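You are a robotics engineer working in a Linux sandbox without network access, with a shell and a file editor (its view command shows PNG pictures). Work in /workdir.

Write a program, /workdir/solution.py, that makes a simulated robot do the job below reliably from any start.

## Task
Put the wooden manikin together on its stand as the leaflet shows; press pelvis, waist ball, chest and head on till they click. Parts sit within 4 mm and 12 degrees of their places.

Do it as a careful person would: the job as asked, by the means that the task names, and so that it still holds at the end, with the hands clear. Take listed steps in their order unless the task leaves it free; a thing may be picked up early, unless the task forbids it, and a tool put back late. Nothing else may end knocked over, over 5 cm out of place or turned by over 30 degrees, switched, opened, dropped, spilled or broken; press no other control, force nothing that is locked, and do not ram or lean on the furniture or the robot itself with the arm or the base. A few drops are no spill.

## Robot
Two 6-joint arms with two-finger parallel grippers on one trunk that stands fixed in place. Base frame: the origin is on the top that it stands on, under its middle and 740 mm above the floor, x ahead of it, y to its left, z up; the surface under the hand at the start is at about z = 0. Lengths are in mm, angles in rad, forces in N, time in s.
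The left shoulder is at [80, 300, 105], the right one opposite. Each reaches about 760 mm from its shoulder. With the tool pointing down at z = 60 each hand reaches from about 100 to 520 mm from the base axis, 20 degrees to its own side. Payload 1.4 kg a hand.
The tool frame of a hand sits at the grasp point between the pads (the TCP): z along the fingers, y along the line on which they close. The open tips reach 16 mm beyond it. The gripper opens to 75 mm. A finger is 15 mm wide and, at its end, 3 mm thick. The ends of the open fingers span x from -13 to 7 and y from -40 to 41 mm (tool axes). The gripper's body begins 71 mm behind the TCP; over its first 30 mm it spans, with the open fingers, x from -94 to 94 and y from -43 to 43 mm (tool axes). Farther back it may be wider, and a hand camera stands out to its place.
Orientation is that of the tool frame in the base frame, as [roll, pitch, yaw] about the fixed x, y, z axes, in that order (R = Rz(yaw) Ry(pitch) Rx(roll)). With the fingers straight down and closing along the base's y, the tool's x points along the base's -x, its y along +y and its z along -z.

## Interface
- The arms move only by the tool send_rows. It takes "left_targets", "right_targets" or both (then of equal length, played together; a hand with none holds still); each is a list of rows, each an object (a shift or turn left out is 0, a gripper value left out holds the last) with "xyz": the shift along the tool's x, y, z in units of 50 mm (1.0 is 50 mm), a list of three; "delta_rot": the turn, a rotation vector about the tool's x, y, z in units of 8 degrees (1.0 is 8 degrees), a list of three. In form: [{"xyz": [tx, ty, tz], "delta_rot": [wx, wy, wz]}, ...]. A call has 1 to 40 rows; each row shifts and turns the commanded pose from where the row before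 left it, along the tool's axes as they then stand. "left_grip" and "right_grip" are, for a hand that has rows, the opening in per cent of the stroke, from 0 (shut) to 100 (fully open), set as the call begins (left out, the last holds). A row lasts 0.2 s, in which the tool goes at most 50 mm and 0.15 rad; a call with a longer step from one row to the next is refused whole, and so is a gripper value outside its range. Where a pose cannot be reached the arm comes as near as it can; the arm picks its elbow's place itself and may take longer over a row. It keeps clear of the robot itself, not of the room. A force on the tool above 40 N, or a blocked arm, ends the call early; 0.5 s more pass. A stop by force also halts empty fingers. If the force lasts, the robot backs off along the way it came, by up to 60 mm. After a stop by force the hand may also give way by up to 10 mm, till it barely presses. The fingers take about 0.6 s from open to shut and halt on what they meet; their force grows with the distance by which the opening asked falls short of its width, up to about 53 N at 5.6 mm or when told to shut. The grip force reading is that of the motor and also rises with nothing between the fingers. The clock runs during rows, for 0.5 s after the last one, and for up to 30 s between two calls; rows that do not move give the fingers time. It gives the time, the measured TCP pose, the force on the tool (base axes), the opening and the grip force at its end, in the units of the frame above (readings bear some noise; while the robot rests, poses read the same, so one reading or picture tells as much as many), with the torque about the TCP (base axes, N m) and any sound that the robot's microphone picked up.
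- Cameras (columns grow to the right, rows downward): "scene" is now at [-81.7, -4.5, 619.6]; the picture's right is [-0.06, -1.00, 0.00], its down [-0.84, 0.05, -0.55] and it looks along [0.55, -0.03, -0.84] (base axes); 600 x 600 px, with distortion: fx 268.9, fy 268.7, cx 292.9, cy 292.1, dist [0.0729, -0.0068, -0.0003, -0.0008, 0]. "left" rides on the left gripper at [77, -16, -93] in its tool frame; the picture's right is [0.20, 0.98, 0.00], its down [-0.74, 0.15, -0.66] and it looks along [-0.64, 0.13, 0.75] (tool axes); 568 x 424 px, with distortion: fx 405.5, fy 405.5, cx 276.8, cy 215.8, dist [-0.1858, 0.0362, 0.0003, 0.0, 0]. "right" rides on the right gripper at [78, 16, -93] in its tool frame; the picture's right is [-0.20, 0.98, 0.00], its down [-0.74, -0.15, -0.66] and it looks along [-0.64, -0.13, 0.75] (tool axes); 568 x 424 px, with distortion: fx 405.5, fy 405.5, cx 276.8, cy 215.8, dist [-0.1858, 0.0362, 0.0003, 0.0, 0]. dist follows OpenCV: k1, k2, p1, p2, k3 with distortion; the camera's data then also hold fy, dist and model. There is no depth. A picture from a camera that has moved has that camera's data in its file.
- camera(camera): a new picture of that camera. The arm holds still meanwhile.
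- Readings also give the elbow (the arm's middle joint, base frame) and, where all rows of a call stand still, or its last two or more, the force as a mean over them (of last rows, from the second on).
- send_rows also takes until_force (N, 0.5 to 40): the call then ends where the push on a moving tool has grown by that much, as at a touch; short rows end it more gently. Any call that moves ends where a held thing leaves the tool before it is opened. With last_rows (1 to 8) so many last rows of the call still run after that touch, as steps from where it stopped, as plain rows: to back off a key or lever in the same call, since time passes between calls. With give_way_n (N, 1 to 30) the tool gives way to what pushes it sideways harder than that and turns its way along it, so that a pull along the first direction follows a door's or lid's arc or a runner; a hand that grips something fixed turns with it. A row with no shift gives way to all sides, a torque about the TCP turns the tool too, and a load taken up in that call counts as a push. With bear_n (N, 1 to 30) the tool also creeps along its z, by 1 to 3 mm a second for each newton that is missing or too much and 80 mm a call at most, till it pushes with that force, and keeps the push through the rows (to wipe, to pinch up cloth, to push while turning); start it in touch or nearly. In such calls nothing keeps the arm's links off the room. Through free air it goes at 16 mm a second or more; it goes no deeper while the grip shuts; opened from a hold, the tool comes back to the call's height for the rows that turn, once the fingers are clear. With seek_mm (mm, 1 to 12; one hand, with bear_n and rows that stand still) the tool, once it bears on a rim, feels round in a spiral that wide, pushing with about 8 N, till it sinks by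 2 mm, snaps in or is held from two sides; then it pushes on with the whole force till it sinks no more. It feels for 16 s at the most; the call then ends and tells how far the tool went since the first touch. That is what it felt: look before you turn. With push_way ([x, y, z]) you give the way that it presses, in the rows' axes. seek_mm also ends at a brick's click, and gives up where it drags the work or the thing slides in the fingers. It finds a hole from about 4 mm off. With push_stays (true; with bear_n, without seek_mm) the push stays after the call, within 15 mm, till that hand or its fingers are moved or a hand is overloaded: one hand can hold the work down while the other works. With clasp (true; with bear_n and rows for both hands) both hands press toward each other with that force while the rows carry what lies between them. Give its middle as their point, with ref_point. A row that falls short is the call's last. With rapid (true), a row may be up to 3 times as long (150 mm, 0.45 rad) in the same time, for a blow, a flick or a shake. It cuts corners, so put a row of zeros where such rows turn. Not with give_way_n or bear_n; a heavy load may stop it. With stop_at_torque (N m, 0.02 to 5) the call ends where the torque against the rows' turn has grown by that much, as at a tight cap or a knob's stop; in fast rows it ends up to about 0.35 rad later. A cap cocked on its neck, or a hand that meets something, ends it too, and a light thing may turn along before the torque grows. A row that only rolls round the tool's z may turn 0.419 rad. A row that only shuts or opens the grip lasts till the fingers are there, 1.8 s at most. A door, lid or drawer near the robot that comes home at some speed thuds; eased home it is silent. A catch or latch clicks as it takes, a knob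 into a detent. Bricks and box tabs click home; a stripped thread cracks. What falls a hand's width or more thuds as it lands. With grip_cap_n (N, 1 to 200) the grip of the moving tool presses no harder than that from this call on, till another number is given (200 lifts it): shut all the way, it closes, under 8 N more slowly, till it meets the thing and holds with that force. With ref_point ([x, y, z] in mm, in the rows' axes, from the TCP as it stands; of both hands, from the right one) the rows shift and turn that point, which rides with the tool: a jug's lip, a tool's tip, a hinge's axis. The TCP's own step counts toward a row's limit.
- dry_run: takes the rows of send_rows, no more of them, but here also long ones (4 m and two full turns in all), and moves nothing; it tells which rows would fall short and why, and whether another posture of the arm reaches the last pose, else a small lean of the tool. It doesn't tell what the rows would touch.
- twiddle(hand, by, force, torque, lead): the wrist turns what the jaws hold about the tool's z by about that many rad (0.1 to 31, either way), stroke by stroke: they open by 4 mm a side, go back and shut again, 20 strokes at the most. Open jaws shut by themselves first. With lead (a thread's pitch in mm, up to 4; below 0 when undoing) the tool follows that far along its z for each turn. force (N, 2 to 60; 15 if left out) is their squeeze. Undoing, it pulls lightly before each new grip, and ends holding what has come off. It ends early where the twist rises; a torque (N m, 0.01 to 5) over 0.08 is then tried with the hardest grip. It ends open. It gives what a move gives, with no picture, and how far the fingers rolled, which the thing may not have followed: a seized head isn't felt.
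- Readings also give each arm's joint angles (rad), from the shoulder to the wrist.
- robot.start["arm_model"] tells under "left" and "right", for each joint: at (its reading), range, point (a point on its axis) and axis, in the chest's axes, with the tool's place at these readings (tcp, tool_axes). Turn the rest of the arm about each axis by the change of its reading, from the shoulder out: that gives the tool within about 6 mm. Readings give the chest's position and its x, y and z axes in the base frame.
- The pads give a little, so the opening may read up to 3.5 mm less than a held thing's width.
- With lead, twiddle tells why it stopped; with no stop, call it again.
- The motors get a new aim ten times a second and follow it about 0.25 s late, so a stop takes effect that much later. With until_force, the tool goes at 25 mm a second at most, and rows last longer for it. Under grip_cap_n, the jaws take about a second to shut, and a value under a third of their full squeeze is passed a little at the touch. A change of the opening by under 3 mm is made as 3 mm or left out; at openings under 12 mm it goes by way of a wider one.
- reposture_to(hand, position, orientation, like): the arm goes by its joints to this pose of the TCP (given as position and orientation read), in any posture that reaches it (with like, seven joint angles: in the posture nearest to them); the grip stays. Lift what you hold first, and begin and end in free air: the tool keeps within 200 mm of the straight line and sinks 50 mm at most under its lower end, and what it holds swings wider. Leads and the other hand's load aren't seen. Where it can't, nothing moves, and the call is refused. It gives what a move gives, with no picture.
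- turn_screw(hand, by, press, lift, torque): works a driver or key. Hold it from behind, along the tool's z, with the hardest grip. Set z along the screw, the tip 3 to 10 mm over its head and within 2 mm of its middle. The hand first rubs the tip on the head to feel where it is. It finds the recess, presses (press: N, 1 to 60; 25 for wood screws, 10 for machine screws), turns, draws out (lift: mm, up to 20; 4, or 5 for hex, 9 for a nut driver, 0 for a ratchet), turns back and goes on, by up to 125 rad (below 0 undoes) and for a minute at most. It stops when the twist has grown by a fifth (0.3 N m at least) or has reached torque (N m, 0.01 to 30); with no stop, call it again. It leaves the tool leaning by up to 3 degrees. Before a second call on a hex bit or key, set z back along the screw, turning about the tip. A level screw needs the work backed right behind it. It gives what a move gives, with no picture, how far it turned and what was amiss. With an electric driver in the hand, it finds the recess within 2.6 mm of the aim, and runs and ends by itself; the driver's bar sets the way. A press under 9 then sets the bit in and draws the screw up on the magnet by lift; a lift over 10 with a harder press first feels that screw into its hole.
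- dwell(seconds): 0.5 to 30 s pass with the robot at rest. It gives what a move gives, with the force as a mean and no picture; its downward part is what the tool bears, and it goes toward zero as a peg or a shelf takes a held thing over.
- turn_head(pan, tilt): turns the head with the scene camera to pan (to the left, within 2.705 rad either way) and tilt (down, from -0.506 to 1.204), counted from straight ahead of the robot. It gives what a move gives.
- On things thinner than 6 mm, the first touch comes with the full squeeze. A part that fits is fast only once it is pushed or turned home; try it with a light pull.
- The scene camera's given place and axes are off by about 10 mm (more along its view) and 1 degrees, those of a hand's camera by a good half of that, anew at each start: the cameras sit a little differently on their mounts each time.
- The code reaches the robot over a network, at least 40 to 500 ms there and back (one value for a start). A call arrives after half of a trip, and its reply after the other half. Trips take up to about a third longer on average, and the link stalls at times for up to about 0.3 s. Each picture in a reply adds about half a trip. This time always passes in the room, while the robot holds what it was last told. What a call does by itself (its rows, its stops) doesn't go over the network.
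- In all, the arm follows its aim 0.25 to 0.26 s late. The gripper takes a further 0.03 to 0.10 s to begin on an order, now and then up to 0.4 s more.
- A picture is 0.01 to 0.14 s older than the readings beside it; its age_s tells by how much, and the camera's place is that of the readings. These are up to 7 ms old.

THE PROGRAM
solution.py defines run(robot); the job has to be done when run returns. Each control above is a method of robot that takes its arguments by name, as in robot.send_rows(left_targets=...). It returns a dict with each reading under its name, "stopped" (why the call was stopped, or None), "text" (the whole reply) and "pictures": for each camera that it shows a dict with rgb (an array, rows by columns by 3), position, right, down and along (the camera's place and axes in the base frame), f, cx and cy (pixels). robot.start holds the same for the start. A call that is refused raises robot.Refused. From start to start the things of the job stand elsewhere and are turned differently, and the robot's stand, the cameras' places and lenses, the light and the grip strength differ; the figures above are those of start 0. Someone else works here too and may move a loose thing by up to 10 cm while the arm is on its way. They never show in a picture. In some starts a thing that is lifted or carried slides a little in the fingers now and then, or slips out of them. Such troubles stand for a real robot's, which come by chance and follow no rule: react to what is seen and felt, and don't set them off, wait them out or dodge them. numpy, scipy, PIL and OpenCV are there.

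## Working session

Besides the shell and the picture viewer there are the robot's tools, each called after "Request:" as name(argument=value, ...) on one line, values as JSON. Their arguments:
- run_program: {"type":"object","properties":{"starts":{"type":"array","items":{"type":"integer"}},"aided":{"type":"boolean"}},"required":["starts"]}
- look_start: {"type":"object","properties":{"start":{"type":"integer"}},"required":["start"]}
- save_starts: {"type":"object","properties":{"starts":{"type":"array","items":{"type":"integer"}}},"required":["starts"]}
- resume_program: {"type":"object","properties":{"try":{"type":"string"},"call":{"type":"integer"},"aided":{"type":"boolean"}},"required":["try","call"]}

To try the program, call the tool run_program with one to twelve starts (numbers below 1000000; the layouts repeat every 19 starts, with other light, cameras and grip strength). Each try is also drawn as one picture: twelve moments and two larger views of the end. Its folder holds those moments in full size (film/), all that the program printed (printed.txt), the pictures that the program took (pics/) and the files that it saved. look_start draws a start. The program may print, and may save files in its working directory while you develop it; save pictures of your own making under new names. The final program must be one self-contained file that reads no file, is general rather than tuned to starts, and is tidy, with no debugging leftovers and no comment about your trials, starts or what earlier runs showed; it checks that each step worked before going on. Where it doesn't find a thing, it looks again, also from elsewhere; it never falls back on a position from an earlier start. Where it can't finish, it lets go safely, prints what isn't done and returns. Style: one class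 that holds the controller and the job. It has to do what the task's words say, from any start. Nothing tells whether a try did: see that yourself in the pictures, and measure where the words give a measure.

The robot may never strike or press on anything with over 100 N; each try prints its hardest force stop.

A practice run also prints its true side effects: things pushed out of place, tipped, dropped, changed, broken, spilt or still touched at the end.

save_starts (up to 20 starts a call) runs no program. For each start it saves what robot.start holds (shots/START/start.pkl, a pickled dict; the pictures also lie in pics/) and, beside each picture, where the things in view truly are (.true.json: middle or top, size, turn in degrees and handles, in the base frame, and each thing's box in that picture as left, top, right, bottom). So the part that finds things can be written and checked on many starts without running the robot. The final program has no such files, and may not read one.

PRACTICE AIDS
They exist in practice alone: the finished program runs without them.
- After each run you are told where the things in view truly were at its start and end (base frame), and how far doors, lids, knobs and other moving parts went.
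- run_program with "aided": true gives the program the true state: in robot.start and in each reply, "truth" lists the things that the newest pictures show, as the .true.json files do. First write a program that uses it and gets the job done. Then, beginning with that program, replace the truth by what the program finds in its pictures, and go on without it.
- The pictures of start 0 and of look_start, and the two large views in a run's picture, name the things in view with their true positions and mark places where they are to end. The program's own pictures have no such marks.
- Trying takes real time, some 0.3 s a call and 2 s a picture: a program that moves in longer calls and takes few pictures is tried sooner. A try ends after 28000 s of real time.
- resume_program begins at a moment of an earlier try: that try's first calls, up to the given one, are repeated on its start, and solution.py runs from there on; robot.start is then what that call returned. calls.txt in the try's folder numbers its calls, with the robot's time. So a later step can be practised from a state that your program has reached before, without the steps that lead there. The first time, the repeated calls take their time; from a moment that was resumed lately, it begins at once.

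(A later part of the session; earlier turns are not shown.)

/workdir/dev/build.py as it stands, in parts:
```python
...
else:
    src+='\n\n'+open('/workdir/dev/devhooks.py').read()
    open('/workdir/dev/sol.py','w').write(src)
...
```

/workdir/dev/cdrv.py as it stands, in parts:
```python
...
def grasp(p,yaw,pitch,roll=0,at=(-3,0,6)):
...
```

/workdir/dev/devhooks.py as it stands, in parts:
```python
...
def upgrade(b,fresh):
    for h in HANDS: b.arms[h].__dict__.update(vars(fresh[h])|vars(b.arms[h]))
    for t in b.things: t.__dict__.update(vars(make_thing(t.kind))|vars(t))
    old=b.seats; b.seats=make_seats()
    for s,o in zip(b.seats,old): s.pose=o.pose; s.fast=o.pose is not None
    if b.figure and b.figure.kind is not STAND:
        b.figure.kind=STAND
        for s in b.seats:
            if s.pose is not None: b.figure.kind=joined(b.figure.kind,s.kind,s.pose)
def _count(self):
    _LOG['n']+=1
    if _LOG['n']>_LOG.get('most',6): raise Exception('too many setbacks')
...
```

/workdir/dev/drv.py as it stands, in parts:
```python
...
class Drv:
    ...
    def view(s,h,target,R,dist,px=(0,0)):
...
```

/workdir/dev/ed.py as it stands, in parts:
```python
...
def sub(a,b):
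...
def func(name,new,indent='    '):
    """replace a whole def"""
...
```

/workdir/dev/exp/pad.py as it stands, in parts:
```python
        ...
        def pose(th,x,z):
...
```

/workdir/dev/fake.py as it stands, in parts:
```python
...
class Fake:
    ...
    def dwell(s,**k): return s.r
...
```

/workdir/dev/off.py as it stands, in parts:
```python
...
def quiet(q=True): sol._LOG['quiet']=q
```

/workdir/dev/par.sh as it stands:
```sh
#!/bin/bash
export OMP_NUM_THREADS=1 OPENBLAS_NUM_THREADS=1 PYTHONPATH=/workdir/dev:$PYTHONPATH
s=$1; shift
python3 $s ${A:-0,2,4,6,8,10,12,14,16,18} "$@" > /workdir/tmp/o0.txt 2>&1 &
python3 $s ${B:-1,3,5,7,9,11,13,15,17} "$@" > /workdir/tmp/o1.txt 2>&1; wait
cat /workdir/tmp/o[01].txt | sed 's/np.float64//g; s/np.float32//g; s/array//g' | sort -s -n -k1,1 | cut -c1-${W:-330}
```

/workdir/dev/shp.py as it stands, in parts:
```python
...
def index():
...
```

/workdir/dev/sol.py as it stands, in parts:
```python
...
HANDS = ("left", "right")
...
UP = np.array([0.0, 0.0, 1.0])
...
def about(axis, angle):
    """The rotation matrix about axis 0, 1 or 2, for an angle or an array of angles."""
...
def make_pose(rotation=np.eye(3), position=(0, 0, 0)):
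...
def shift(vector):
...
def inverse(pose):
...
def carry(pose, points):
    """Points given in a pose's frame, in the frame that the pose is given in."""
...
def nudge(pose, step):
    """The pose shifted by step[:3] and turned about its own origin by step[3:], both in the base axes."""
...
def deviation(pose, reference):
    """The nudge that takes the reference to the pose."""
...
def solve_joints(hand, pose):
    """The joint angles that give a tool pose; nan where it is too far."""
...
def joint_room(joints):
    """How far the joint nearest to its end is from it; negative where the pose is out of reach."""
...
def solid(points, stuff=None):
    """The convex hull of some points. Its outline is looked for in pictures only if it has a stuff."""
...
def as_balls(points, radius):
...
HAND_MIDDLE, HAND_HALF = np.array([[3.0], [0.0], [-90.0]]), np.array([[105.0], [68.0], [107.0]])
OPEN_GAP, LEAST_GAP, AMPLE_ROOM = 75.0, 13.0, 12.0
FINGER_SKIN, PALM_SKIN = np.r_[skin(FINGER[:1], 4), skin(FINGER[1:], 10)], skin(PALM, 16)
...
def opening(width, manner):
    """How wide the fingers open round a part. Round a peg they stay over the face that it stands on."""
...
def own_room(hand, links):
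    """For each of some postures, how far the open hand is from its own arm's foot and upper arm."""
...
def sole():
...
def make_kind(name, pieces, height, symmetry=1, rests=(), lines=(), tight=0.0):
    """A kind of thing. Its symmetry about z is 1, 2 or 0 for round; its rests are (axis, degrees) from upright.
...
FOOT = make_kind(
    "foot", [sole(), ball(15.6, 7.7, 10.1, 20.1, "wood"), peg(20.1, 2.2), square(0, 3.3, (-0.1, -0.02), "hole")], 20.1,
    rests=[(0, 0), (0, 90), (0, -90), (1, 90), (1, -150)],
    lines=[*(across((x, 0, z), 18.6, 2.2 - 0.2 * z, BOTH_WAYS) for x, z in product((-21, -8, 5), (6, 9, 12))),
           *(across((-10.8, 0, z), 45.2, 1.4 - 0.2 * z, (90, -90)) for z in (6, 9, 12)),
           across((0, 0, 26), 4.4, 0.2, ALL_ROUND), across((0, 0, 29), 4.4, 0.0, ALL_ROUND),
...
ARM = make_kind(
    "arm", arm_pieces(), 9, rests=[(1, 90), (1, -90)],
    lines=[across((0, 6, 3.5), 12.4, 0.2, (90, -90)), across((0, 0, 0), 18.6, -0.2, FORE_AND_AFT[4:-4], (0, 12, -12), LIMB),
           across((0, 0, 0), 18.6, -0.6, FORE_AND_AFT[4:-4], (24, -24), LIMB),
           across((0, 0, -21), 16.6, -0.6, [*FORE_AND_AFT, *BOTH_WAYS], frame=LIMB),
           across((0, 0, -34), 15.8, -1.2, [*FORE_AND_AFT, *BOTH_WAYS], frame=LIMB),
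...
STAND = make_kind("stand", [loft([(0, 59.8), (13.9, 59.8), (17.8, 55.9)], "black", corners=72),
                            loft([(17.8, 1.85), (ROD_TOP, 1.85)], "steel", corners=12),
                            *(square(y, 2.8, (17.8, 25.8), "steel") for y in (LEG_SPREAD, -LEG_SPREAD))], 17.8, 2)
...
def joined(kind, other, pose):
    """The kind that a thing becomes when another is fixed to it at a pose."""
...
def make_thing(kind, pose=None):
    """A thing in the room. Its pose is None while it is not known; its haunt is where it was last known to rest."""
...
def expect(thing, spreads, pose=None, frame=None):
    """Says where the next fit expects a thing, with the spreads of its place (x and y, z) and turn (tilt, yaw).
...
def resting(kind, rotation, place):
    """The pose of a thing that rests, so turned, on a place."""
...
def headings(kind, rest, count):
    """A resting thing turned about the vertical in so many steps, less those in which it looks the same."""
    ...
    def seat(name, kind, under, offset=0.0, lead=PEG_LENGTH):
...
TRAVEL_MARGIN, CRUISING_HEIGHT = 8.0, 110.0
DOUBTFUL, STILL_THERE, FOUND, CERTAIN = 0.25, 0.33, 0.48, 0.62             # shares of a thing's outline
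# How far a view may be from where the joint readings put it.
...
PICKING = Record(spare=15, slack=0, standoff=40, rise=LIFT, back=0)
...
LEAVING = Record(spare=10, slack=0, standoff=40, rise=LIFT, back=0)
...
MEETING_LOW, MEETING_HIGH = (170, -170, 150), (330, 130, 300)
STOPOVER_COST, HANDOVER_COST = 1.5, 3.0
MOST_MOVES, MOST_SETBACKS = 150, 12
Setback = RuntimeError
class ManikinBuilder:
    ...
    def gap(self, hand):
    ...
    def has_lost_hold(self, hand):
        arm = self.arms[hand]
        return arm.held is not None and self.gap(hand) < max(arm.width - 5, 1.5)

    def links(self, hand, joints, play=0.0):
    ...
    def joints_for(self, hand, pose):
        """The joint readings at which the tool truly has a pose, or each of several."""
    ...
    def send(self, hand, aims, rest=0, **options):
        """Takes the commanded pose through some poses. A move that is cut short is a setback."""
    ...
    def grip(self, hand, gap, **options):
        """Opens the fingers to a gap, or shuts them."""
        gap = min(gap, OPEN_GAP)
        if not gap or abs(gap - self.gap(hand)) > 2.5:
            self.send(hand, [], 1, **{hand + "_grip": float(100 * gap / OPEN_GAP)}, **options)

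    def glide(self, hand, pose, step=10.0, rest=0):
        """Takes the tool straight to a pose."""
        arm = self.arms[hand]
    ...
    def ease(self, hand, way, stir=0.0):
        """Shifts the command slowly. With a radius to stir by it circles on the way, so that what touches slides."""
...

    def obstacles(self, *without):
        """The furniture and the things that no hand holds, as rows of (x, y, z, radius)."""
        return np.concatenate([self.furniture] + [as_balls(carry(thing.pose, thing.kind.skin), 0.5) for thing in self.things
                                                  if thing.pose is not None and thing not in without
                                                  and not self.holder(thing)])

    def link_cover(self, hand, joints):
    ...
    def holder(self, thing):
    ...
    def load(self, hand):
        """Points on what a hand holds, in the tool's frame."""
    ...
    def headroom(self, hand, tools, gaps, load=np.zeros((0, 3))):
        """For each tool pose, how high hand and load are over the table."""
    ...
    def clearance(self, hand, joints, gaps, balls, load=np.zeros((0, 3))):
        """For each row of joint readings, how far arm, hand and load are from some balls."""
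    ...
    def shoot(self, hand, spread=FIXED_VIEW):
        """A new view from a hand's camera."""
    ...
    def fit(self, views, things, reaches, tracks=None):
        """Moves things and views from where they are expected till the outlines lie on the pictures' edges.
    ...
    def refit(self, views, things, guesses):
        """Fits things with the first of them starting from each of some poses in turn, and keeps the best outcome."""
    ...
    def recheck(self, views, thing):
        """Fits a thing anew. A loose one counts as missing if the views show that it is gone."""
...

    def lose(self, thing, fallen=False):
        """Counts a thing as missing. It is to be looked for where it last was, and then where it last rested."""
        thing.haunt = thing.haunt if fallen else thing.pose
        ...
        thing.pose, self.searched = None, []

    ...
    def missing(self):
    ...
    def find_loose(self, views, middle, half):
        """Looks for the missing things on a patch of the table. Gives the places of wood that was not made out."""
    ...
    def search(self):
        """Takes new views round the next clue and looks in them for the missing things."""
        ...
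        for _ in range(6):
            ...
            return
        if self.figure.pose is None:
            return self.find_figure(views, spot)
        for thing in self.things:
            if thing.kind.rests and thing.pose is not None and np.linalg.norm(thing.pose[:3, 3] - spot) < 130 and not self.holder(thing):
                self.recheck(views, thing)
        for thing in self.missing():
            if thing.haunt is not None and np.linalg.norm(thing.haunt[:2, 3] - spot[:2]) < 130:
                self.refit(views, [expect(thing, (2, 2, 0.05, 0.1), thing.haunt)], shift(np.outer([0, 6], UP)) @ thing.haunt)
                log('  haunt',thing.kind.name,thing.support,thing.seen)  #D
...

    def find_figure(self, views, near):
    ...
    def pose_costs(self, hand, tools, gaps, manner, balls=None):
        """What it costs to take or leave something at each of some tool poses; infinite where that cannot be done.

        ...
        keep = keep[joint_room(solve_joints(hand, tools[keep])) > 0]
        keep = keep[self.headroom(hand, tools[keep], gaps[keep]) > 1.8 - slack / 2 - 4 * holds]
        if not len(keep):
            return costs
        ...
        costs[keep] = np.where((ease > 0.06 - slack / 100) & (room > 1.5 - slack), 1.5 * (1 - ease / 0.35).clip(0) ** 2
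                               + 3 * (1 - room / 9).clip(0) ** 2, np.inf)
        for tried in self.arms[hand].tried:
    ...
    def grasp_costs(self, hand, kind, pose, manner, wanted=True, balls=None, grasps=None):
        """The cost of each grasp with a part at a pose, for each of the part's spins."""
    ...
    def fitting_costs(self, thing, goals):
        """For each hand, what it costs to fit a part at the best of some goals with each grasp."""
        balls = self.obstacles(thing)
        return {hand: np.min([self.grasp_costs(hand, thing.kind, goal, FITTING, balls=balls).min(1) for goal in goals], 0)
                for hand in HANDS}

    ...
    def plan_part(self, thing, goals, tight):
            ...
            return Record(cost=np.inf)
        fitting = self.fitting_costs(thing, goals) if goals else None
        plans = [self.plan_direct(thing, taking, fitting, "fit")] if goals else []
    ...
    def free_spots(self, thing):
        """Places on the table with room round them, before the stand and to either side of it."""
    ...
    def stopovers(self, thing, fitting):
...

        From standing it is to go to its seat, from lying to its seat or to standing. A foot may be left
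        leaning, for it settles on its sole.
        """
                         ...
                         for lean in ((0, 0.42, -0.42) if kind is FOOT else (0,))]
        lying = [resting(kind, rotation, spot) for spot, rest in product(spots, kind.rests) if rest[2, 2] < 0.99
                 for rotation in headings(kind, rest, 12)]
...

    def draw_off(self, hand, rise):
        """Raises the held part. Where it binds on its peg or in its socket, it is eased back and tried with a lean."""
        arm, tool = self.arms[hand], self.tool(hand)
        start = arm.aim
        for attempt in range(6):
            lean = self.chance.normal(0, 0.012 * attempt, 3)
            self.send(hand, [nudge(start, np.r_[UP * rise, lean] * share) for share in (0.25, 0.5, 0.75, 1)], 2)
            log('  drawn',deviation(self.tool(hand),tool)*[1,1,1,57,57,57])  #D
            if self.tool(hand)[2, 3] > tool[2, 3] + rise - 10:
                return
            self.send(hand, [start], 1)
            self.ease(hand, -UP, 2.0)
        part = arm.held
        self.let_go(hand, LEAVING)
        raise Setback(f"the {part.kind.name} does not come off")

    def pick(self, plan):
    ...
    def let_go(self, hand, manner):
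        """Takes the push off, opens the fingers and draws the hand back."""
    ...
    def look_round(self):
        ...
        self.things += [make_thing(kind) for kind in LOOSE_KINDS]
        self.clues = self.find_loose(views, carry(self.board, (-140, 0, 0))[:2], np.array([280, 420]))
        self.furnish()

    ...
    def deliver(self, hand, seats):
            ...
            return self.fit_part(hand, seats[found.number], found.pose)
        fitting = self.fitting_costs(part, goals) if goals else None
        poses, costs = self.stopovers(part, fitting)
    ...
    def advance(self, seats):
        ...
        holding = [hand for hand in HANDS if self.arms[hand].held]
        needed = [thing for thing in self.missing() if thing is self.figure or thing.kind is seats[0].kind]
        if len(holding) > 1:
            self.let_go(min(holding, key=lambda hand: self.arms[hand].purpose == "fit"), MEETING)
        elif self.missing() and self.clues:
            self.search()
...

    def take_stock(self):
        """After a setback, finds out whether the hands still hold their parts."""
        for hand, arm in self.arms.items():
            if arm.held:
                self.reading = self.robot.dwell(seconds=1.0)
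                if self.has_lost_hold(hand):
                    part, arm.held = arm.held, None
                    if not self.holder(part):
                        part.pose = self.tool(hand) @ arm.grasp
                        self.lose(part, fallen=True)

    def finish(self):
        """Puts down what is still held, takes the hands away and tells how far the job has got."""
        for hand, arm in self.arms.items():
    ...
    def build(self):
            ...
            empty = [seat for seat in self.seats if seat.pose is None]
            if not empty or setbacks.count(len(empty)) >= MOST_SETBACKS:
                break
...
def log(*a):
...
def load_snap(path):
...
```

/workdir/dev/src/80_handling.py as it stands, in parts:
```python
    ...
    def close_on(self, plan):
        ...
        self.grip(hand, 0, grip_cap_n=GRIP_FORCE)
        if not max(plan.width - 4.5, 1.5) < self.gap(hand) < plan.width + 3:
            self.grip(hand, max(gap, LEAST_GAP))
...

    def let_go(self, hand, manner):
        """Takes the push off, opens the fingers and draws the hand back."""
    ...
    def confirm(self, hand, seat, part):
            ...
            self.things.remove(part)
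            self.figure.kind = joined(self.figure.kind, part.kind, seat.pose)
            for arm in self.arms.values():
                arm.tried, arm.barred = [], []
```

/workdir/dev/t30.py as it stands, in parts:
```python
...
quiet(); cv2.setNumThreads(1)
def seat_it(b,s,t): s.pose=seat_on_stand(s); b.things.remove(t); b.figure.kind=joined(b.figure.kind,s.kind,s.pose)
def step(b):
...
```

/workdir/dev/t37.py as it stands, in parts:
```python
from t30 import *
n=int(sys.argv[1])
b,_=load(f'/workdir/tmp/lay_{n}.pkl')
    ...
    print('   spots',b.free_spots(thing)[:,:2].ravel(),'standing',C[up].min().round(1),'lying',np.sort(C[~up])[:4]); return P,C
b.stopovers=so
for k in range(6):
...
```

```bash
cd /workdir/dev; cp -r src ../tmp/src_bak7; cat ed.py; python3 - <<'E'
from ed import *
sub('''        keep = keep[self.headroom(hand, tools[keep], gaps[keep]) > 1.8 - slack / 2 - 4 * holds]
''','''        heights = self.headroom(hand, tools[keep], gaps[keep]) + slack / 4 + 3.5 * holds
        keep, heights = keep[heights > 0.4], heights[heights > 0.4]
''')
sub('''                               + 3 * (1 - room / 9).clip(0) ** 2, np.inf)''','''                               + 3 * (1 - room / 9).clip(0) ** 2 + (2 - heights).clip(0), np.inf)''')
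E
python3 build.py main; sed -i 's/^n=int(sys.argv\[1\])/n=int(sys.argv[1]); /; s/^b.stopovers=so/#/' t37.py; A=16 B=18 ./par.sh t37.py >/dev/null; cat ../tmp/o[01].txt; ./r t37.py 15
```

```text
import glob
def sub(a,b):
    fs=[f for f in glob.glob('/workdir/dev/src/*.py') if a in open(f).read()]
    assert len(fs)==1 and open(fs[0]).read().count(a)==1,(fs,a)
    s=open(fs[0]).read(); open(fs[0],'w').write(s.replace(a,b))
def func(name,new,indent='    '):
    """replace a whole def"""
    import re
    pat=re.compile(r'^'+indent+'def '+name+r'\(.*?(?=^(?:'+indent+r'def |'+indent+r'# -----|\S)|\Z)',re.S|re.M)
    fs=[f for f in glob.glob('/workdir/dev/src/*.py') if pat.search(open(f).read())]
    assert len(fs)==1,(fs,name)
    s=open(fs[0]).read(); m=pat.search(s); old=m.group(0); tail=old[len(old.rstrip('\n')):]
    open(fs[0],'w').write(s[:m.start()]+(new.strip('\n')+tail if new else '')+s[m.end():])
16 left put down 4.8 from [467.59 112.98   9.54] [-0.02  0.    1.  ] w 4.4 toolz [ 0.12 -0.01 -0.99] in part [ 0.03 -0.1  -0.99] to [301.88 180.64   9.  ] [0. 0. 1.]
16 left fit 1.7 from [301.88 180.64   9.  ] [0. 0. 1.] w 4.4 toolz [ 0.81  0.07 -0.59] in part [ 0.21 -0.78 -0.59] to [301.88 180.64   9.  ] [0. 0. 1.]
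16 left put down 11.1 from [223.31 236.86  10.05] [-0.31  0.95 -0.  ] w 45.2 toolz [-0.03  0.1  -0.99] in part [-0.   -0.99  0.1 ] to [119.2 -15.4   9.3] [0. 1. 0.]
16 left put down 12.5 from [119.2 -15.4   9.3] [0. 1. 0.] w 45.2 toolz [ 0.   -0.21 -0.98] in part [-0.   -0.98 -0.21] to [289.2 154.6  18.3] [0. 1. 0.]
16 left hand over 8.1 from [289.2 154.6  18.3] [0. 1. 0.] w 4.4 toolz [ 0.26 -0.1  -0.96] in part [-0.26 -0.96 -0.1 ] to [289.2 154.6  18.3] [0. 1. 0.]
18 left put down 3.6 from [205.78 168.54   9.38] [-0.01 -0.03  1.  ] w 4.4 toolz [ 0.01  0.03 -1.  ] in part [-0.  0. -1.] to [288.12 130.64   9.  ] [0. 0. 1.]
18 left fit 1.6 from [288.12 130.64   9.  ] [0. 0. 1.] w 4.4 toolz [ 0.73  0.34 -0.59] in part [ 0.21 -0.78 -0.59] to [288.12 130.64   9.  ] [0. 0. 1.]
18 left put down 11.0 from [463.53 179.57   9.49] [-0.07  1.    0.01] w 45.2 toolz [-0.01  0.21 -0.98] in part [ 0.   -0.98  0.21] to [272.95 112.06  18.3 ] [0.5  0.87 0.  ]
18 left put down 12.0 from [272.95 112.06  18.3 ] [0.5  0.87 0.  ] w 45.2 toolz [-0. -0. -1.] in part [-0. -1. -0.] to [279.2 104.6  18.3] [0. 1. 0.]
18 left put down 14.0 from [279.2 104.6  18.3] [0. 1. 0.] w 45.2 toolz [ 0. -0. -1.] in part [-0. -1. -0.] to [305.4 109.2  18.3] [-1.  0.  0.]
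18 left put down 11.9 from [305.4 109.2  18.3] [-1.  0.  0.] w 4.4 toolz [ 0.67 -0.   -0.74] in part [-0.   -0.74 -0.67] to [302.31 117.87   9.  ] [0. 0. 1.]
15 left put down 3.7 from [313.63 148.4    9.48] [ 0.01 -0.01  1.  ] w 4.4 toolz [-0.01  0.01 -1.  ] in part [ 0.  0. -1.] to [328.12 109.36   9.  ] [0. 0. 1.]
15 right fit 1.7 from [328.12 109.36   9.  ] [0. 0. 1.] w 4.4 toolz [ 0.8  -0.14 -0.59] in part [ 0.    0.81 -0.59] to [328.12 109.36   9.  ] [0. 0. 1.]
15 left hand over 13.1 from [422.83 183.27  10.36] [ 0.1   0.99 -0.05] w 10.1 toolz [ 0.02 -0.05 -1.  ] in part [ 0.  1. -0.] to [422.83 183.27  10.36] [ 0.1   0.99 -0.05]
```

```bash
cd /workdir/dev; cat > t38.py <<'E'
from t30 import *
b,_=load(f'/workdir/tmp/lay_18.pkl'); G=FOOT.grasps; h='left'
sel=np.nonzero((np.abs(G.poses[:,0,1])>0.99)&(G.poses[:,1,2]<0)&(G.poses[:,2,2]<-0.45)&(G.poses[:,2,2]>-0.75)&G.fit)[0]
spot=np.array([290,120,9.])
ly=[resting(FOOT,R,spot) for R in headings(FOOT,FOOT.rests[1],12)]
st={l:[resting(FOOT,R@about(0,l),spot) for R in headings(FOOT,np.eye(3),12)] for l in (0,0.42)}
print(len(sel))
for k in sel:
    def f(P,m):
        T=np.array(P)@G.poses[k]; hr=b.headroom(h,T,opening(G.widths[k],m))[0]; c=b.pose_costs(h,T,np.full(12,opening(G.widths[k],m)),m)
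        return hr,'%5.1f '%hr+''.join('#' if np.isfinite(x) else '+' if r>0 else '.' for x,r in zip(c,joint_room(solve_joints(h,T))))
    a=f(ly,PICKING)
    if a[0]>-1: print(G.widths[k],G.poses[k,:3,3],G.poses[k,:3,2],G.poses[k,2,0].round(1),a[1],f(st[0],LEAVING)[1],f(st[0.42],LEAVING)[1])
E
./r t38.py
```

```text
103
45.2 [-10.8    5.95  11.35] [-0.   -0.74 -0.67] 0.7  -0.7 .....++++++. -15.7 +...++....++  -0.8 +...++++++++
45.2 [-10.8    6.47  10.7 ] [-0.   -0.81 -0.59] 0.8  -0.7 .....+++++++ -27.8 +...++.....+  -0.9 +...++++.+++
45.2 [-10.8    6.93  10.  ] [-0.   -0.87 -0.5 ] 0.9  -0.6 .....+++++++ -39.5 +...++.....+  -1.0 +...+++...++
45.2 [-10.8    8.17  13.36] [-0.   -0.74 -0.67] 0.7   1.6 .....######. -13.7 +...++....++   2.0 #...###+++##
45.2 [-10.8    8.9   12.47] [-0.   -0.81 -0.59] 0.8   1.7 .....####### -26.1 +...++.....+   1.7 #...##+..+##
45.2 [-10.8    9.53  11.5 ] [-0.   -0.87 -0.5 ] 0.9   2.0 .....####### -38.0 +...++.....+   1.4 #...##+...##
45.2 [-10.8    6.93  10.  ] [ 0.   -0.87 -0.5 ] -0.9  -0.6 +++++++...++ -31.1 +++++.......  -1.0 ++++++.....+
45.2 [-10.8    6.47  10.7 ] [ 0.   -0.81 -0.59] -0.8  -0.7 +..++++...++ -16.5 +++++......+  -0.9 ++++++.....+
45.2 [-10.8    9.53  11.5 ] [ 0.   -0.87 -0.5 ] -0.9   2.0 #+++###...## -29.6 +++++.......   1.4 #####+.....#
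45.2 [-10.8    8.9   12.47] [ 0.   -0.81 -0.59] -0.8   1.7 +..+###...## -14.7 +++++......+   1.7 ######.....#
45.2 [-10.8    5.95  14.35] [-0.   -0.74 -0.67] 0.7  -0.7 .....++++++. -12.7 +...++....++   2.0 #...###+++##
45.2 [-10.8    6.47  13.7 ] [-0.   -0.81 -0.59] 0.8  -0.7 .....+++++++ -24.8 +...++.....+   1.8 #...##++.+##
45.2 [-10.8    6.93  13.  ] [-0.   -0.87 -0.5 ] 0.9  -0.6 .....+++++++ -36.5 +...++.....+   1.7 #...##+...##
45.2 [-10.8    8.17  16.36] [-0.   -0.74 -0.67] 0.7   1.6 .....######. -10.7 +...++....++   4.7 #...###+++##
45.2 [-10.8    8.9   15.47] [-0.   -0.81 -0.59] 0.8   1.7 .....####### -23.1 +...++.....+   4.4 #...##+..+##
45.2 [-10.8    9.53  14.5 ] [-0.   -0.87 -0.5 ] 0.9   2.0 .....####### -35.0 +...++.....+   4.2 #...##+...##
45.2 [-10.8    6.93  13.  ] [ 0.   -0.87 -0.5 ] -0.9  -0.6 +++++++...++ -28.1 +++++.......   1.7 #####+.....#
45.2 [-10.8    6.47  13.7 ] [ 0.   -0.81 -0.59] -0.8  -0.7 +..++++...++ -13.5 +++++......+   1.8 ######.....#
45.2 [-10.8    9.53  14.5 ] [ 0.   -0.87 -0.5 ] -0.9   2.0 #+.+###...## -26.6 +++++.......   4.2 #####+.....#
45.2 [-10.8    8.9   15.47] [ 0.   -0.81 -0.59] -0.8   1.7 +...###...## -11.7 +++++......+   4.4 ######.....#
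45.2 [-10.8    5.95  17.35] [-0.   -0.74 -0.67] 0.7  -0.7 .....++++++.  -9.7 +...++....++   4.7 #...###+++##
45.2 [-10.8    6.47  16.7 ] [-0.   -0.81 -0.59] 0.8  -0.7 .....+++++++ -21.8 +...++.....+   4.5 #...##+..+##
45.2 [-10.8    6.93  16.  ] [-0.   -0.87 -0.5 ] 0.9  -0.6 .....+++++++ -33.5 +...++.....+   4.5 #...##+...##
45.2 [-10.8    8.17  19.36] [-0.   -0.74 -0.67] 0.7   1.6 .....######.  -7.7 +...++....++   7.5 #...###+++##
45.2 [-10.8    8.9   18.47] [-0.   -0.81 -0.59] 0.8   1.7 .....######+ -20.1 +...++.....+   7.1 #...##+..+##
45.2 [-10.8    9.53  17.5 ] [-0.   -0.87 -0.5 ] 0.9   2.0 .....####### -32.0 +...++.....+   6.9 #...##+...##
45.2 [-10.8    6.93  16.  ] [ 0.   -0.87 -0.5 ] -0.9  -0.6 ++.++++...++ -25.1 +++++.......   4.5 #####+.....#
45.2 [-10.8    6.47  16.7 ] [ 0.   -0.81 -0.59] -0.8  -0.7 +...+++...++ -10.5 +++++......+   4.5 ######.....#
45.2 [-10.8    9.53  17.5 ] [ 0.   -0.87 -0.5 ] -0.9   2.0 #+.+###...## -23.6 +++++.......   6.9 #####+.....#
45.2 [-10.8    8.9   18.47] [ 0.   -0.81 -0.59] -0.8   1.7 +...###...##  -8.7 +++++......+   7.1 ######.....#
4.4 [ 0.    8.17 36.36] [-0.   -0.74 -0.67] 0.7   1.6 .....######.   9.3 #...#+.....#  23.0 #...###+++##
4.4 [ 0.    8.9  35.47] [-0.   -0.81 -0.59] 0.8   1.7 .....######+  -3.1 +...++.....+  22.7 #...##+..+##
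4.4 [ 0.    9.53 34.5 ] [-0.   -0.87 -0.5 ] -0.9   2.0 +..+###...##  -6.6 +++++.......  22.4 #####+.....#
4.4 [ 0.    8.9  35.47] [-0.   -0.81 -0.59] -0.8   1.7 +...###..+##   8.3 #####......+  22.7 ######.....#
```

```bash
cd /workdir/dev; python3 - <<'E'
from ed import *
sub('''        lying = [resting(kind, rotation, spot) for spot, rest''','''        turning = min((cost for _, cost in standing), default=0) + STOPOVER_COST + 2
        standing = [(pose, min(cost, turning + cost / 10)) for pose, cost in standing]
        lying = [resting(kind, rotation, spot) for spot, rest''')
sub('''        From standing it is to go to its seat, from lying to its seat or to standing. A foot may be left
        leaning, for it settles on its sole.''','''        From each it is to go to its seat, or else to stand better. A foot may be left leaning, for it
        settles on its sole.''')
E
python3 build.py main; A=16 B=18 ./par.sh t37.py >/dev/null; cat ../tmp/o[01].txt; ./r t37.py 15
```

```text
16 left put down 4.8 from [467.59 112.98   9.54] [-0.02  0.    1.  ] w 4.4 toolz [ 0.12 -0.01 -0.99] in part [ 0.03 -0.1  -0.99] to [301.88 180.64   9.  ] [0. 0. 1.]
16 left fit 1.7 from [301.88 180.64   9.  ] [0. 0. 1.] w 4.4 toolz [ 0.81  0.07 -0.59] in part [ 0.21 -0.78 -0.59] to [301.88 180.64   9.  ] [0. 0. 1.]
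16 left put down 11.1 from [223.31 236.86  10.05] [-0.31  0.95 -0.  ] w 45.2 toolz [-0.03  0.1  -0.99] in part [-0.   -0.99  0.1 ] to [119.2 -15.4   9.3] [0. 1. 0.]
16 left put down 11.4 from [119.2 -15.4   9.3] [0. 1. 0.] w 4.4 toolz [-0.   -0.59 -0.81] in part [-0.   -0.81 -0.59] to [289.16 176.21   9.  ] [0. 0. 1.]
16 left put down 7.7 from [289.16 176.21   9.  ] [0. 0. 1.] w 4.4 toolz [-0. -0. -1.] in part [-0.  0. -1.] to [301.88 159.36   9.  ] [0. 0. 1.]
16 right fit 1.7 from [301.88 159.36   9.  ] [0. 0. 1.] w 4.4 toolz [ 0.8   0.14 -0.59] in part [ 0.    0.81 -0.59] to [301.88 159.36   9.  ] [0. 0. 1.]
18 left put down 3.6 from [205.78 168.54   9.38] [-0.01 -0.03  1.  ] w 4.4 toolz [ 0.01  0.03 -1.  ] in part [-0.  0. -1.] to [288.12 130.64   9.  ] [0. 0. 1.]
18 left fit 1.6 from [288.12 130.64   9.  ] [0. 0. 1.] w 4.4 toolz [ 0.73  0.34 -0.59] in part [ 0.21 -0.78 -0.59] to [288.12 130.64   9.  ] [0. 0. 1.]
18 left put down 11.0 from [463.53 179.57   9.49] [-0.07  1.    0.01] w 45.2 toolz [-0.01  0.21 -0.98] in part [ 0.   -0.98  0.21] to [272.95 112.06  18.3 ] [0.5  0.87 0.  ]
18 left put down 12.1 from [272.95 112.06  18.3 ] [0.5  0.87 0.  ] w 45.2 toolz [-0.1  -0.18 -0.98] in part [-0.   -0.98 -0.21] to [308.74 118.35  18.3 ] [-0.87 -0.5   0.  ]
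18 left put down 9.9 from [308.74 118.35  18.3 ] [-0.87 -0.5   0.  ] w 4.4 toolz [ 0.58  0.33 -0.74] in part [-0.   -0.74 -0.67] to [302.31 117.87   9.  ] [0. 0. 1.]
18 right fit 1.7 from [302.31 117.87   9.  ] [0. 0. 1.] w 4.4 toolz [ 0.66  0.46 -0.59] in part [ 0.21  0.78 -0.59] to [302.31 117.87   9.  ] [0. 0. 1.]
15 left put down 3.7 from [313.63 148.4    9.48] [ 0.01 -0.01  1.  ] w 4.4 toolz [-0.01  0.01 -1.  ] in part [ 0.  0. -1.] to [328.12 109.36   9.  ] [0. 0. 1.]
15 right fit 1.7 from [328.12 109.36   9.  ] [0. 0. 1.] w 4.4 toolz [ 0.8  -0.14 -0.59] in part [ 0.    0.81 -0.59] to [328.12 109.36   9.  ] [0. 0. 1.]
15 left hand over 13.1 from [422.83 183.27  10.36] [ 0.1   0.99 -0.05] w 10.1 toolz [ 0.02 -0.05 -1.  ] in part [ 0.  1. -0.] to [422.83 183.27  10.36] [ 0.1   0.99 -0.05]
```

```bash
cd /workdir/dev; cat > t39.py <<'E'
from t30 import *
G=FOOT.grasps; h='left'
sel=np.nonzero((np.abs(G.poses[:,0,1])>0.99)&(G.poses[:,2,2]<-0.45)&(G.poses[:,2,2]>-0.75)&G.fit)[0]
for n in (16,18,-18,15):
    b,_=load(f'/workdir/tmp/lay_{abs(n)}.pkl')
    t=next(t for t in b.things if t.kind is FOOT and t.pose[2,2]<0.5); b.things.remove(next(t for t in b.things if t.kind is FOOT and t.pose[2,2]>0.5))
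    if n<0: t.pose=min((resting(FOOT,R,np.array([290,120,9.])) for R in headings(FOOT,FOOT.rests[1],12)),key=lambda P:np.linalg.norm(P[:3,2]-(0.5,0.87,0)))
    T=t.pose@G.poses[sel]; W=opening(G.widths[sel],PICKING); hr=b.headroom(h,T,W)
    print(n,t.pose[:3,3],t.pose[:3,2],'post',b.things[1].pose[:2,3],'board',b.board[:2,3])
    rows=[]
    for k in np.nonzero(hr>0.4)[0]:
        S=np.array([T[k]@shift(UP*-40*s) for s in (0,.5,1)]+[shift(UP*30)@T[k]]); q=b.joints_for(h,S); e=joint_room(q)
        if e.min()>0: 
            c=b.clearance(h,q,W[k],b.obstacles(t)).min(); rows.append((c+20*min(e.min(),.2),f'   {W[k]} ease {e.min():.2f} room {c:.0f} furn {b.clearance(h,q,W[k],b.furniture).min():.0f} own {own_room(h,b.links(h,q)).min():.0f} {T[k,:3,2]} {T[k,:3,0]} {np.degrees(q[0]).round()}'))
    for r in sorted(rows)[::-1][:3]: print(r[1])
E
./r t39.py
```

```text
16 [223.31 236.86  10.05] [-0.31  0.95 -0.  ] post [423.56 146.97] board [459.24 -87.82]
   60.2 ease 0.45 room -25 furn -25 own 1 [ 0.15 -0.48 -0.86] [-0.27  0.82 -0.5 ] [  1. -26. 149.  45.  59. -69.]
   60.2 ease 0.45 room -28 furn -28 own 2 [ 0.15 -0.48 -0.86] [-0.27  0.82 -0.5 ] [  0. -26. 149.  46.  59. -70.]
   60.2 ease 0.45 room -30 furn -30 own 2 [ 0.15 -0.48 -0.86] [-0.27  0.82 -0.5 ] [ -1. -26. 149.  47.  59. -71.]
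18 [463.53 179.57   9.49] [-0.07  1.    0.01] post [422.88  93.06] board [ 455.75 -142.12]
   60.2 ease 0.46 room -27 furn -27 own 167 [ 0.04 -0.49 -0.87] [-0.06  0.87 -0.49] [  9.  33.  87.  53.  62. -74.]
   60.2 ease 0.46 room -30 furn -30 own 167 [ 0.04 -0.49 -0.87] [-0.06  0.87 -0.49] [  8.  33.  87.  53.  61. -75.]
   60.2 ease 0.46 room -32 furn -32 own 167 [ 0.04 -0.49 -0.87] [-0.06  0.87 -0.49] [  8.  33.  87.  53.  61. -75.]
-18 [272.95 112.06  18.3 ] [0.5  0.87 0.  ] post [422.88  93.06] board [ 455.75 -142.12]
   60.2 ease 0.40 room -8 furn -8 own 105 [-0.25 -0.43 -0.87] [ 0.43  0.75 -0.5 ] [ 29.   9. 118.  54.  60. -90.]
   60.2 ease 0.41 room -8 furn -8 own 104 [-0.25 -0.43 -0.87] [ 0.43  0.75 -0.5 ] [ 30.   9. 118.  54.  60. -90.]
   60.2 ease 0.39 room -8 furn -8 own 105 [-0.25 -0.43 -0.87] [ 0.43  0.75 -0.5 ] [ 28.   9. 118.  55.  60. -91.]
15 [422.83 183.27  10.36] [ 0.1   0.99 -0.05] post [417.45  93.02] board [ 451.65 -142.12]
   60.2 ease 0.49 room -38 furn -38 own 141 [-0.03 -0.54 -0.84] [ 0.09  0.84 -0.54] [  8.  22. 103.  50.  57. -85.]
   60.2 ease 0.49 room -41 furn -41 own 141 [-0.03 -0.54 -0.84] [ 0.09  0.84 -0.54] [  7.  22. 103.  50.  57. -86.]
   60.2 ease 0.48 room -43 furn -43 own 142 [-0.03 -0.54 -0.84] [ 0.09  0.84 -0.54] [  7.  22. 103.  51.  57. -86.]
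```

```bash
cd /workdir/dev; python3 - <<'E'
from ed import *
func('stopovers','''    def retaking_cost(self, kind, pose, onward, balls):
        """The least cost of taking a part anew from a pose, given what it costs each hand to go on with each grasp."""
        least = UNKNOWN_COST + self.chance.random()
        for hand in onward:
            costs = onward[hand] - kind.grasps.worth
            rough = costs + self.grasp_costs(hand, kind, pose, PICKING, costs < least).min(1)
            wanted = rough < np.sort(rough)[60 // len(kind.spins) + 3:].min(initial=least)
            least = min(least, (costs + self.grasp_costs(hand, kind, pose, PICKING, wanted, balls).min(1)).min())
        return least

    def stopovers(self, thing, fitting):
        """Poses in which a part could be put down to be taken anew, and what it costs to go on from each.

        From each it is to go to its seat, or else to stand better. A foot may be left leaning, for it
        settles on its sole.
        """
        kind, balls, spots = thing.kind, self.obstacles(thing), self.free_spots(thing)
        poses, costs, onward = [], [], dict(fitting if thing.pose[2, 2] < 0.97 else {})
        for spot, rotation in product(spots, headings(kind, np.eye(3), 18) if kind is not ARM else ()):
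            cost = self.retaking_cost(kind, resting(kind, rotation, spot), fitting, balls)
            for lean in (0, 0.42, -0.42) if kind is FOOT else (0,):
                poses.append(resting(kind, rotation @ about(0, lean), spot))
                costs.append(cost + 2 * abs(lean))
        costs = [min(cost, min(costs) + STOPOVER_COST + 2 + cost / 10) for cost in costs]
        for hand, (pose, cost) in product(onward, zip(poses, costs)):
            leaving = self.grasp_costs(hand, kind, pose, LEAVING, kind.grasps.fit).min(1)
            onward[hand] = np.minimum(onward[hand], leaving + cost + STOPOVER_COST)
        for spot, rest in product(spots, kind.rests):
            for rotation in headings(kind, rest, 12) if rest[2, 2] < 0.99 else ():
                poses.append(resting(kind, rotation, spot))
                costs.append(self.retaking_cost(kind, poses[-1], onward, balls) + 2 * (1 - rest[2, 2]))
        return poses, np.array(costs)
''')
sub("fitting = self.fitting_costs(thing, goals) if goals else None","fitting = self.fitting_costs(thing, goals)")
sub("fitting = self.fitting_costs(part, goals) if goals else None","fitting = self.fitting_costs(part, goals)")
sub('''balls=balls).min(1) for goal in goals], 0)
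                for hand in HANDS}''','''balls=balls).min(1) for goal in goals], 0)
                for hand in HANDS if goals}''')
sub("STOPOVER_COST, HANDOVER_COST = 1.5, 3.0","STOPOVER_COST, HANDOVER_COST, UNKNOWN_COST = 1.5, 3.0, 9.0")
func('draw_off','''    def draw_off(self, hand, rise):
        """Raises the held part. Where it binds on its peg or in its socket, it is eased back and rocked as it rises."""
        arm, tool = self.arms[hand], self.tool(hand)
        start, part = arm.aim, arm.held
        for sway in (0, 0.02, 0.03, 0.04, 0.05, 0.06):
            shares = np.linspace(0, 1, 21 if sway else 5)[1:, None]
            leans = sway * np.sin(shares * (26, 18, 22) + self.chance.uniform(0, 7, 3)) * (1 - shares ** 4)
            self.send(hand, [nudge(start, step) for step in np.c_[shares * UP * rise, leans]], 2)
            log('  drawn',deviation(self.tool(hand),tool)*[1,1,1,57,57,57])  #D
            if self.tool(hand)[2, 3] > tool[2, 3] + rise - 10:
                return
            self.send(hand, [start], 1)
            self.ease(hand, -UP, 2.0)
        self.let_go(hand, LEAVING)
        raise Setback(f"the {part.kind.name} does not come off")
''')
sub('''            self.send(hand, [], 1, **{hand + "_grip": float(100 * gap / OPEN_GAP)}, **options)
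''','''            self.send(hand, [], 1, **{hand + "_grip": float(100 * gap / OPEN_GAP)}, **options)
            if gap and abs(gap - self.gap(hand)) > 2.5:
                self.send(hand, [], 2)
''')
E
python3 build.py main; time (A=16 B=18 ./par.sh t37.py >/dev/null); cat ../tmp/o[01].txt | cut -c1-170; grep -h "_grip'" ../runs/037*/log.txt | python3 -c "
import sys,re
import collections
c=collections.Counter()
for l in sys.stdin:
    g=float(re.search(r\"_grip': ([\d.]+)\",l).group(1))*.75; m=re.search(r'gap ([\d.]+) ([\d.]+)',l); a,f=float(m[1]),float(m[2])
    c[('shut',round(f/5)*5) if g==0 else ('open',round((a-g)/2)*2, f>5)]+=1
print(sorted(c.items()))"
```

```text
16 left put down 4.8 from [467.59 112.98   9.54] [-0.02  0.    1.  ] w 4.4 toolz [ 0.12 -0.01 -0.99] in part [ 0.03 -0.1  -0.99] to [301.88 180.64   9.  ] [0. 0. 1.]
16 left fit 1.7 from [301.88 180.64   9.  ] [0. 0. 1.] w 4.4 toolz [ 0.81  0.07 -0.59] in part [ 0.21 -0.78 -0.59] to [301.88 180.64   9.  ] [0. 0. 1.]
16 left put down 11.1 from [223.31 236.86  10.05] [-0.31  0.95 -0.  ] w 45.2 toolz [-0.03  0.1  -0.99] in part [-0.   -0.99  0.1 ] to [119.2 -15.4   9.3] [0. 1. 0.]
16 left put down 11.4 from [119.2 -15.4   9.3] [0. 1. 0.] w 4.4 toolz [-0.   -0.59 -0.81] in part [-0.   -0.81 -0.59] to [289.16 176.21   9.  ] [0. 0. 1.]
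16 left put down 7.7 from [289.16 176.21   9.  ] [0. 0. 1.] w 4.4 toolz [-0. -0. -1.] in part [-0.  0. -1.] to [301.88 159.36   9.  ] [0. 0. 1.]
16 right fit 1.7 from [301.88 159.36   9.  ] [0. 0. 1.] w 4.4 toolz [ 0.8   0.14 -0.59] in part [ 0.    0.81 -0.59] to [301.88 159.36   9.  ] [0. 0. 1.]
18 left put down 3.6 from [205.78 168.54   9.38] [-0.01 -0.03  1.  ] w 4.4 toolz [ 0.01  0.03 -1.  ] in part [-0.  0. -1.] to [288.12 130.64   9.  ] [0. 0. 1.]
18 left fit 1.6 from [288.12 130.64   9.  ] [0. 0. 1.] w 4.4 toolz [ 0.73  0.34 -0.59] in part [ 0.21 -0.78 -0.59] to [288.12 130.64   9.  ] [0. 0. 1.]
18 left put down 11.5 from [463.53 179.57   9.49] [-0.07  1.    0.01] w 45.2 toolz [-0.01  0.21 -0.98] in part [ 0.   -0.98  0.21] to [141.26  31.65   9.3 ] [0.87 0.5  0.
18 left put down 8.8 from [141.26  31.65   9.3 ] [0.87 0.5  0.  ] w 4.4 toolz [-0.58 -0.33 -0.74] in part [-0.   -0.74 -0.67] to [302.31 117.87   9.  ] [0. 0. 1.]
18 right fit 1.7 from [302.31 117.87   9.  ] [0. 0. 1.] w 4.4 toolz [ 0.66  0.46 -0.59] in part [ 0.21  0.78 -0.59] to [302.31 117.87   9.  ] [0. 0. 1.]
[(('open', 0, False), 191), (('open', 6, True), 2), (('shut', 25), 20), (('shut', 30), 60), (('shut', 35), 1), (('shut', 50), 13), (('shut', 55), 8), (('shut', 60), 1)]
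real	1m35.899s
user	3m5.726s
sys	0m0.774s
```

```bash
cd /workdir/dev; python3 - <<'E'
from ed import *
sub('''    def lose(self, thing, fallen=False):''','''    def emptied_seats(self, views):
        """The seats that count as filled, but on which some views that are fitted to the figure show no part."""
        figure, filled = self.figure, [seat for seat in self.seats if seat.pose is not None]
        parts = [expect(make_thing(seat.kind, figure.pose @ seat.pose), (1.5, 1, 0.03, 0.05)) for seat in filled]
        things, self.things = self.things, [thing for thing in self.things if thing is not figure] + parts
        self.fit([Record(**{**vars(view), "prior": view.pose}) for view in views], parts, [5, 3, 1.5])
        self.things = things
        log('  seats',[(s.name,p.seen,round(float(p.support),2)) for s,p in zip(filled,parts) if p.seen>20 and p.support<0.3]); self.last_seats=[(s.name,p.seen,p.support) for s,p in zip(filled,parts)]  #D
        return [seat for seat, part in zip(filled, parts) if part.seen > 50 and part.support < GONE]

    def lose(self, thing, fallen=False):''')
sub("DOUBTFUL, STILL_THERE, FOUND, CERTAIN = 0.25, 0.33, 0.48, 0.62             #","GONE, DOUBTFUL, STILL_THERE, FOUND, CERTAIN = 0.15, 0.25, 0.33, 0.48, 0.62        #")
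E
python3 build.py main; cat > t40.py <<'E'
from off import *
quiet(); cv2.setNumThreads(1)
for n in sys.argv[1].split(','):
    rows=[]
    fs=sorted(glob.glob(f'/workdir/runs/03[37]_start{n}/v_*held.pkl'))[::2]+sorted(glob.glob(f'/workdir/runs/03[37]_start{n}/v_search*.pkl'))
    for f in fs:
        b,V,T=load_snap(f)
        if 'search' in f: b.fit(V,[expect(b.figure,(1.5,0.8,0.004,0.015))],[10,6,4,2.5,1.5])
        elif len(T)<2: continue
        if not any(s.pose is not None for s in b.seats): continue
        b.emptied_seats(V); rows+=[(round(float(s),2),k,name,f.split('v_')[1][:-4]) for name,k,s in b.last_seats if k>40]
    rows.sort(); print(n,len(rows),rows[:28 if n=='42' else 7])
E
W=1500 A=42,56 B=43,45,18 ./par.sh t40.py
```

```text
18 1 [(0.66, 98, 'right foot', 'search180')]
42 78 [(0.0, 52, 'right shin', '0558_held'), (0.0, 52, 'right shin', '0570_held'), (0.0, 54, 'right thigh', '0676_held'), (0.01, 51, 'right shin', '0501_held'), (0.01, 51, 'right shin', '0511_held'), (0.01, 75, 'right thigh', '0558_held'), (0.01, 80, 'right thigh', '0570_held'), (0.03, 129, 'right foot', 'search434'), (0.03, 166, 'right thigh', '0511_held'), (0.03, 170, 'right thigh', '0501_held'), (0.04, 99, 'right thigh', 'search446'), (0.04, 274, 'left thigh', 'search434'), (0.05, 136, 'right shin', 'search434'), (0.06, 79, 'right thigh', 'search434'), (0.07, 79, 'right shin', 'search446'), (0.07, 81, 'right foot', 'search446'), (0.09, 260, 'left thigh', 'search393'), (0.1, 267, 'left thigh', 'search368'), (0.12, 184, 'right thigh', '0479_held'), (0.12, 192, 'right thigh', '0489_held'), (0.13, 134, 'left shin', 'search368'), (0.15, 153, 'left thigh', '0479_held'), (0.15, 154, 'left thigh', '0489_held'), (0.15, 243, 'left shin', 'search434'), (0.19, 52, 'right shin', '0479_held'), (0.2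, 49, 'right shin', '0489_held'), (0.2, 59, 'left thigh', '0676_held'), (0.21, 66, 'right shin', 'search393')]
43 37 [(0.45, 85, 'pelvis', '0444_held'), (0.48, 97, 'pelvis', '0453_held'), (0.5, 41, 'waist ball', '0453_held'), (0.5, 43, 'waist ball', '0444_held'), (0.52, 143, 'left foot', '0177_held'), (0.53, 45, 'left foot', '0269_held'), (0.56, 56, 'right shin', '0300_held')]
45 48 [(0.35, 47, 'left thigh', '0346_held'), (0.44, 128, 'left foot', '0153_held'), (0.47, 64, 'pelvis', '0504_held'), (0.47, 139, 'left foot', '0165_held'), (0.48, 109, 'left foot', '0123_held'), (0.5, 51, 'right foot', '0230_held'), (0.5, 78, 'pelvis', '0556_held')]
56 46 [(0.16, 45, 'right thigh', '0504_held'), (0.19, 46, 'right thigh', '0485_held'), (0.19, 46, 'right thigh', '0514_held'), (0.28, 101, 'left arm', '0598_held'), (0.31, 45, 'left thigh', '0545_held'), (0.31, 139, 'right arm', '0598_held'), (0.32, 56, 'waist ball', '0545_held')]
```

```bash
cd /workdir/dev; python3 - <<'E'
from ed import *
sub("(1.5, 1, 0.03, 0.05)) for seat in filled]","(3, 1, 0.05, 0.05)) for seat in filled]")
sub("for view in views], parts, [5, 3, 1.5])","for view in views], parts, [10, 6, 4, 2.5, 1.5])")
sub('''    def lose(self, thing, fallen=False):''','''    def check_figure(self, views):
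        """Counts the parts that have come off the figure as missing again."""
        for seat in self.emptied_seats(views)[::-1]:
            seat.fast = False
            if not any(above.under is seat and above.pose is not None for above in self.seats):
                self.things.append(make_thing(seat.kind, self.figure.pose @ seat.pose))
                self.lose(self.things[-1])
                seat.pose = None
                self.figure.kind = figure_kind(self.seats)

    def lose(self, thing, fallen=False):''')
func('joined','''def figure_kind(seats):
    """The kind of thing that the stand is with the parts that are on their seats."""
    more = [solid(carry(seat.pose, piece.points), piece.stuff) for seat in seats if seat.pose is not None
            for piece in seat.kind.pieces if piece.middle[2] > 0 or piece.stuff != "hole"]
    return make_kind(STAND.name, STAND.pieces + more, STAND.height)
''','')
sub("self.figure.kind = joined(self.figure.kind, part.kind, seat.pose)\n","""if self.emptied_seats(views):
                self.lose(self.figure)
            self.figure.kind = figure_kind(self.seats)
""")
sub('''        if self.figure.pose is None:
            return self.find_figure(views, spot)
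''','''        if self.figure.pose is None:
            self.find_figure(views, spot)
        elif np.linalg.norm(self.figure.pose[:3, 3] - spot) < 160:
            self.recheck(views, self.figure)
        if self.figure.pose is None:
            return
        self.check_figure(views)
''')
sub('''    def let_go(self, hand, manner):''','''    def find_load(self, hand):
        """Finds how a part hangs that has slid through the fingers till they caught a thinner place of it."""
        arm, tool = self.arms[hand], self.tool(hand)
        part, points = arm.held, arm.held.kind.skin
        arm.width, arm.purpose = self.gap(hand), "put down"
        layers = [points[np.abs(points[:, 2] - height) <= 2.5] @ arm.grasp[:3, :3].T for height in np.unique(5 * np.round(points[:, 2] / 5))]
        layers.sort(key=lambda layer: abs(np.ptp(layer[:, 1]) - arm.width - 1))
        guesses = [tool @ make_pose(about(1, swing), UP * depth) @ make_pose(arm.grasp[:3, :3], -layer.mean(0))
                   for layer, swing, depth in product(layers[:3], sorted(np.linspace(-1.5, 1.5, 11), key=abs), (11, 3))]
        views = [self.shoot(hand)]
        self.refit(views, [expect(part, (3, 3, 0.15, 0.15))], guesses)
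        log('  hanging',part.support,part.seen,(inverse(tool)@part.pose)[:3].ravel()); self.snap('hang',views,[part])  #D
        arm.grasp = inverse(tool) @ (part.pose if part.support > DOUBTFUL else guesses[0])

    def let_go(self, hand, manner):''')
func('take_stock','''    def take_stock(self):
        """After a setback, finds out whether the hands still hold their parts."""
        for hand, arm in self.arms.items():
            if arm.held:
                self.reading = self.robot.dwell(seconds=1.0)
            if self.has_lost_hold(hand) and self.gap(hand) > EMPTY_GAP:
                self.find_load(hand)
            elif self.has_lost_hold(hand):
                part, arm.held = arm.held, None
                if not self.holder(part):
                    part.pose = self.tool(hand) @ arm.grasp
                    self.lose(part, fallen=True)
''')
sub("max(arm.width - 5, 1.5)","max(arm.width - 5, EMPTY_GAP)")
sub("max(plan.width - 4.5, 1.5)","max(plan.width - 4.5, EMPTY_GAP)")
sub("OPEN_GAP, LEAST_GAP, AMPLE_ROOM = 75.0, 13.0, 12.0","OPEN_GAP, LEAST_GAP, EMPTY_GAP, AMPLE_ROOM = 75.0, 13.0, 1.5, 12.0")
s=open('devhooks.py').read()
a=s.index("    if b.figure and b.figure.kind is not STAND"); c=s.index("def _count")
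open('devhooks.py','w').write(s[:a]+"    if b.figure: b.figure.kind=figure_kind(b.seats)\n"+s[c:])
s=open('t30.py').read(); open('t30.py','w').write(s.replace("joined(b.figure.kind,s.kind,s.pose)","figure_kind(b.seats)"))
E
grep -n "self.figure.kind = figure_kind" -B6 -A4 src/80_handling.py; python3 build.py main; echo /workdir/runs/037_start42/ck_0337.pkl > resume.txt
```

```text
246-            self.lose(part)
247-        elif self.clicked or np.linalg.norm(miss[:2]) < 3 and miss[2] < 2.2 + part.kind.tight and np.linalg.norm(miss[3:]) < 0.15:
248-            seat.pose, seat.fast = seat_on_stand(seat), self.clicked or not part.kind.tight
249-            self.things.remove(part)
250-            if self.emptied_seats(views):
251-                self.lose(self.figure)
252:            self.figure.kind = figure_kind(self.seats)
253-            for arm in self.arms.values():
254-                arm.tried, arm.barred = [], []
```

```bash
cd /workdir/dev; python3 - <<'E'
from ed import *
sub("""            if self.emptied_seats(views):
                self.lose(self.figure)
            self.figure.kind = figure_kind(self.seats)
""","""            self.figure.kind = figure_kind(self.seats)
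            if self.emptied_seats(views):
                self.clues.append(self.figure.pose[:3, 3])
""")
func('obstacles','''    def obstacles(self, *without):
        """The furniture and the things that no hand holds, as rows of (x, y, z, radius). Missing ones count where they were."""
        placed = [(thing.kind, thing.haunt if thing.pose is None else thing.pose) for thing in self.things
                  if thing not in without and not self.holder(thing)]
        return np.concatenate([self.furniture] + [as_balls(carry(pose, kind.skin), 0.5) for kind, pose in placed if pose is not None])
''')
sub("""        self.clues = self.find_loose(views, carry(self.board, (-140, 0, 0))[:2], np.array([280, 420]))
""","""        unclear = self.find_loose(views, carry(self.board, (-140, 0, 0))[:2], np.array([280, 420]))
        self.clues = unclear if self.missing() else []
""")
sub("thing is self.figure or thing.kind is seats[0].kind]","thing is self.figure or seats and thing.kind is seats[0].kind]")
sub("elif self.missing() and self.clues:","elif self.clues:")
sub("if not empty or setbacks","if not empty and not self.clues or setbacks")
E
python3 build.py main
```

```text
(no output)
```

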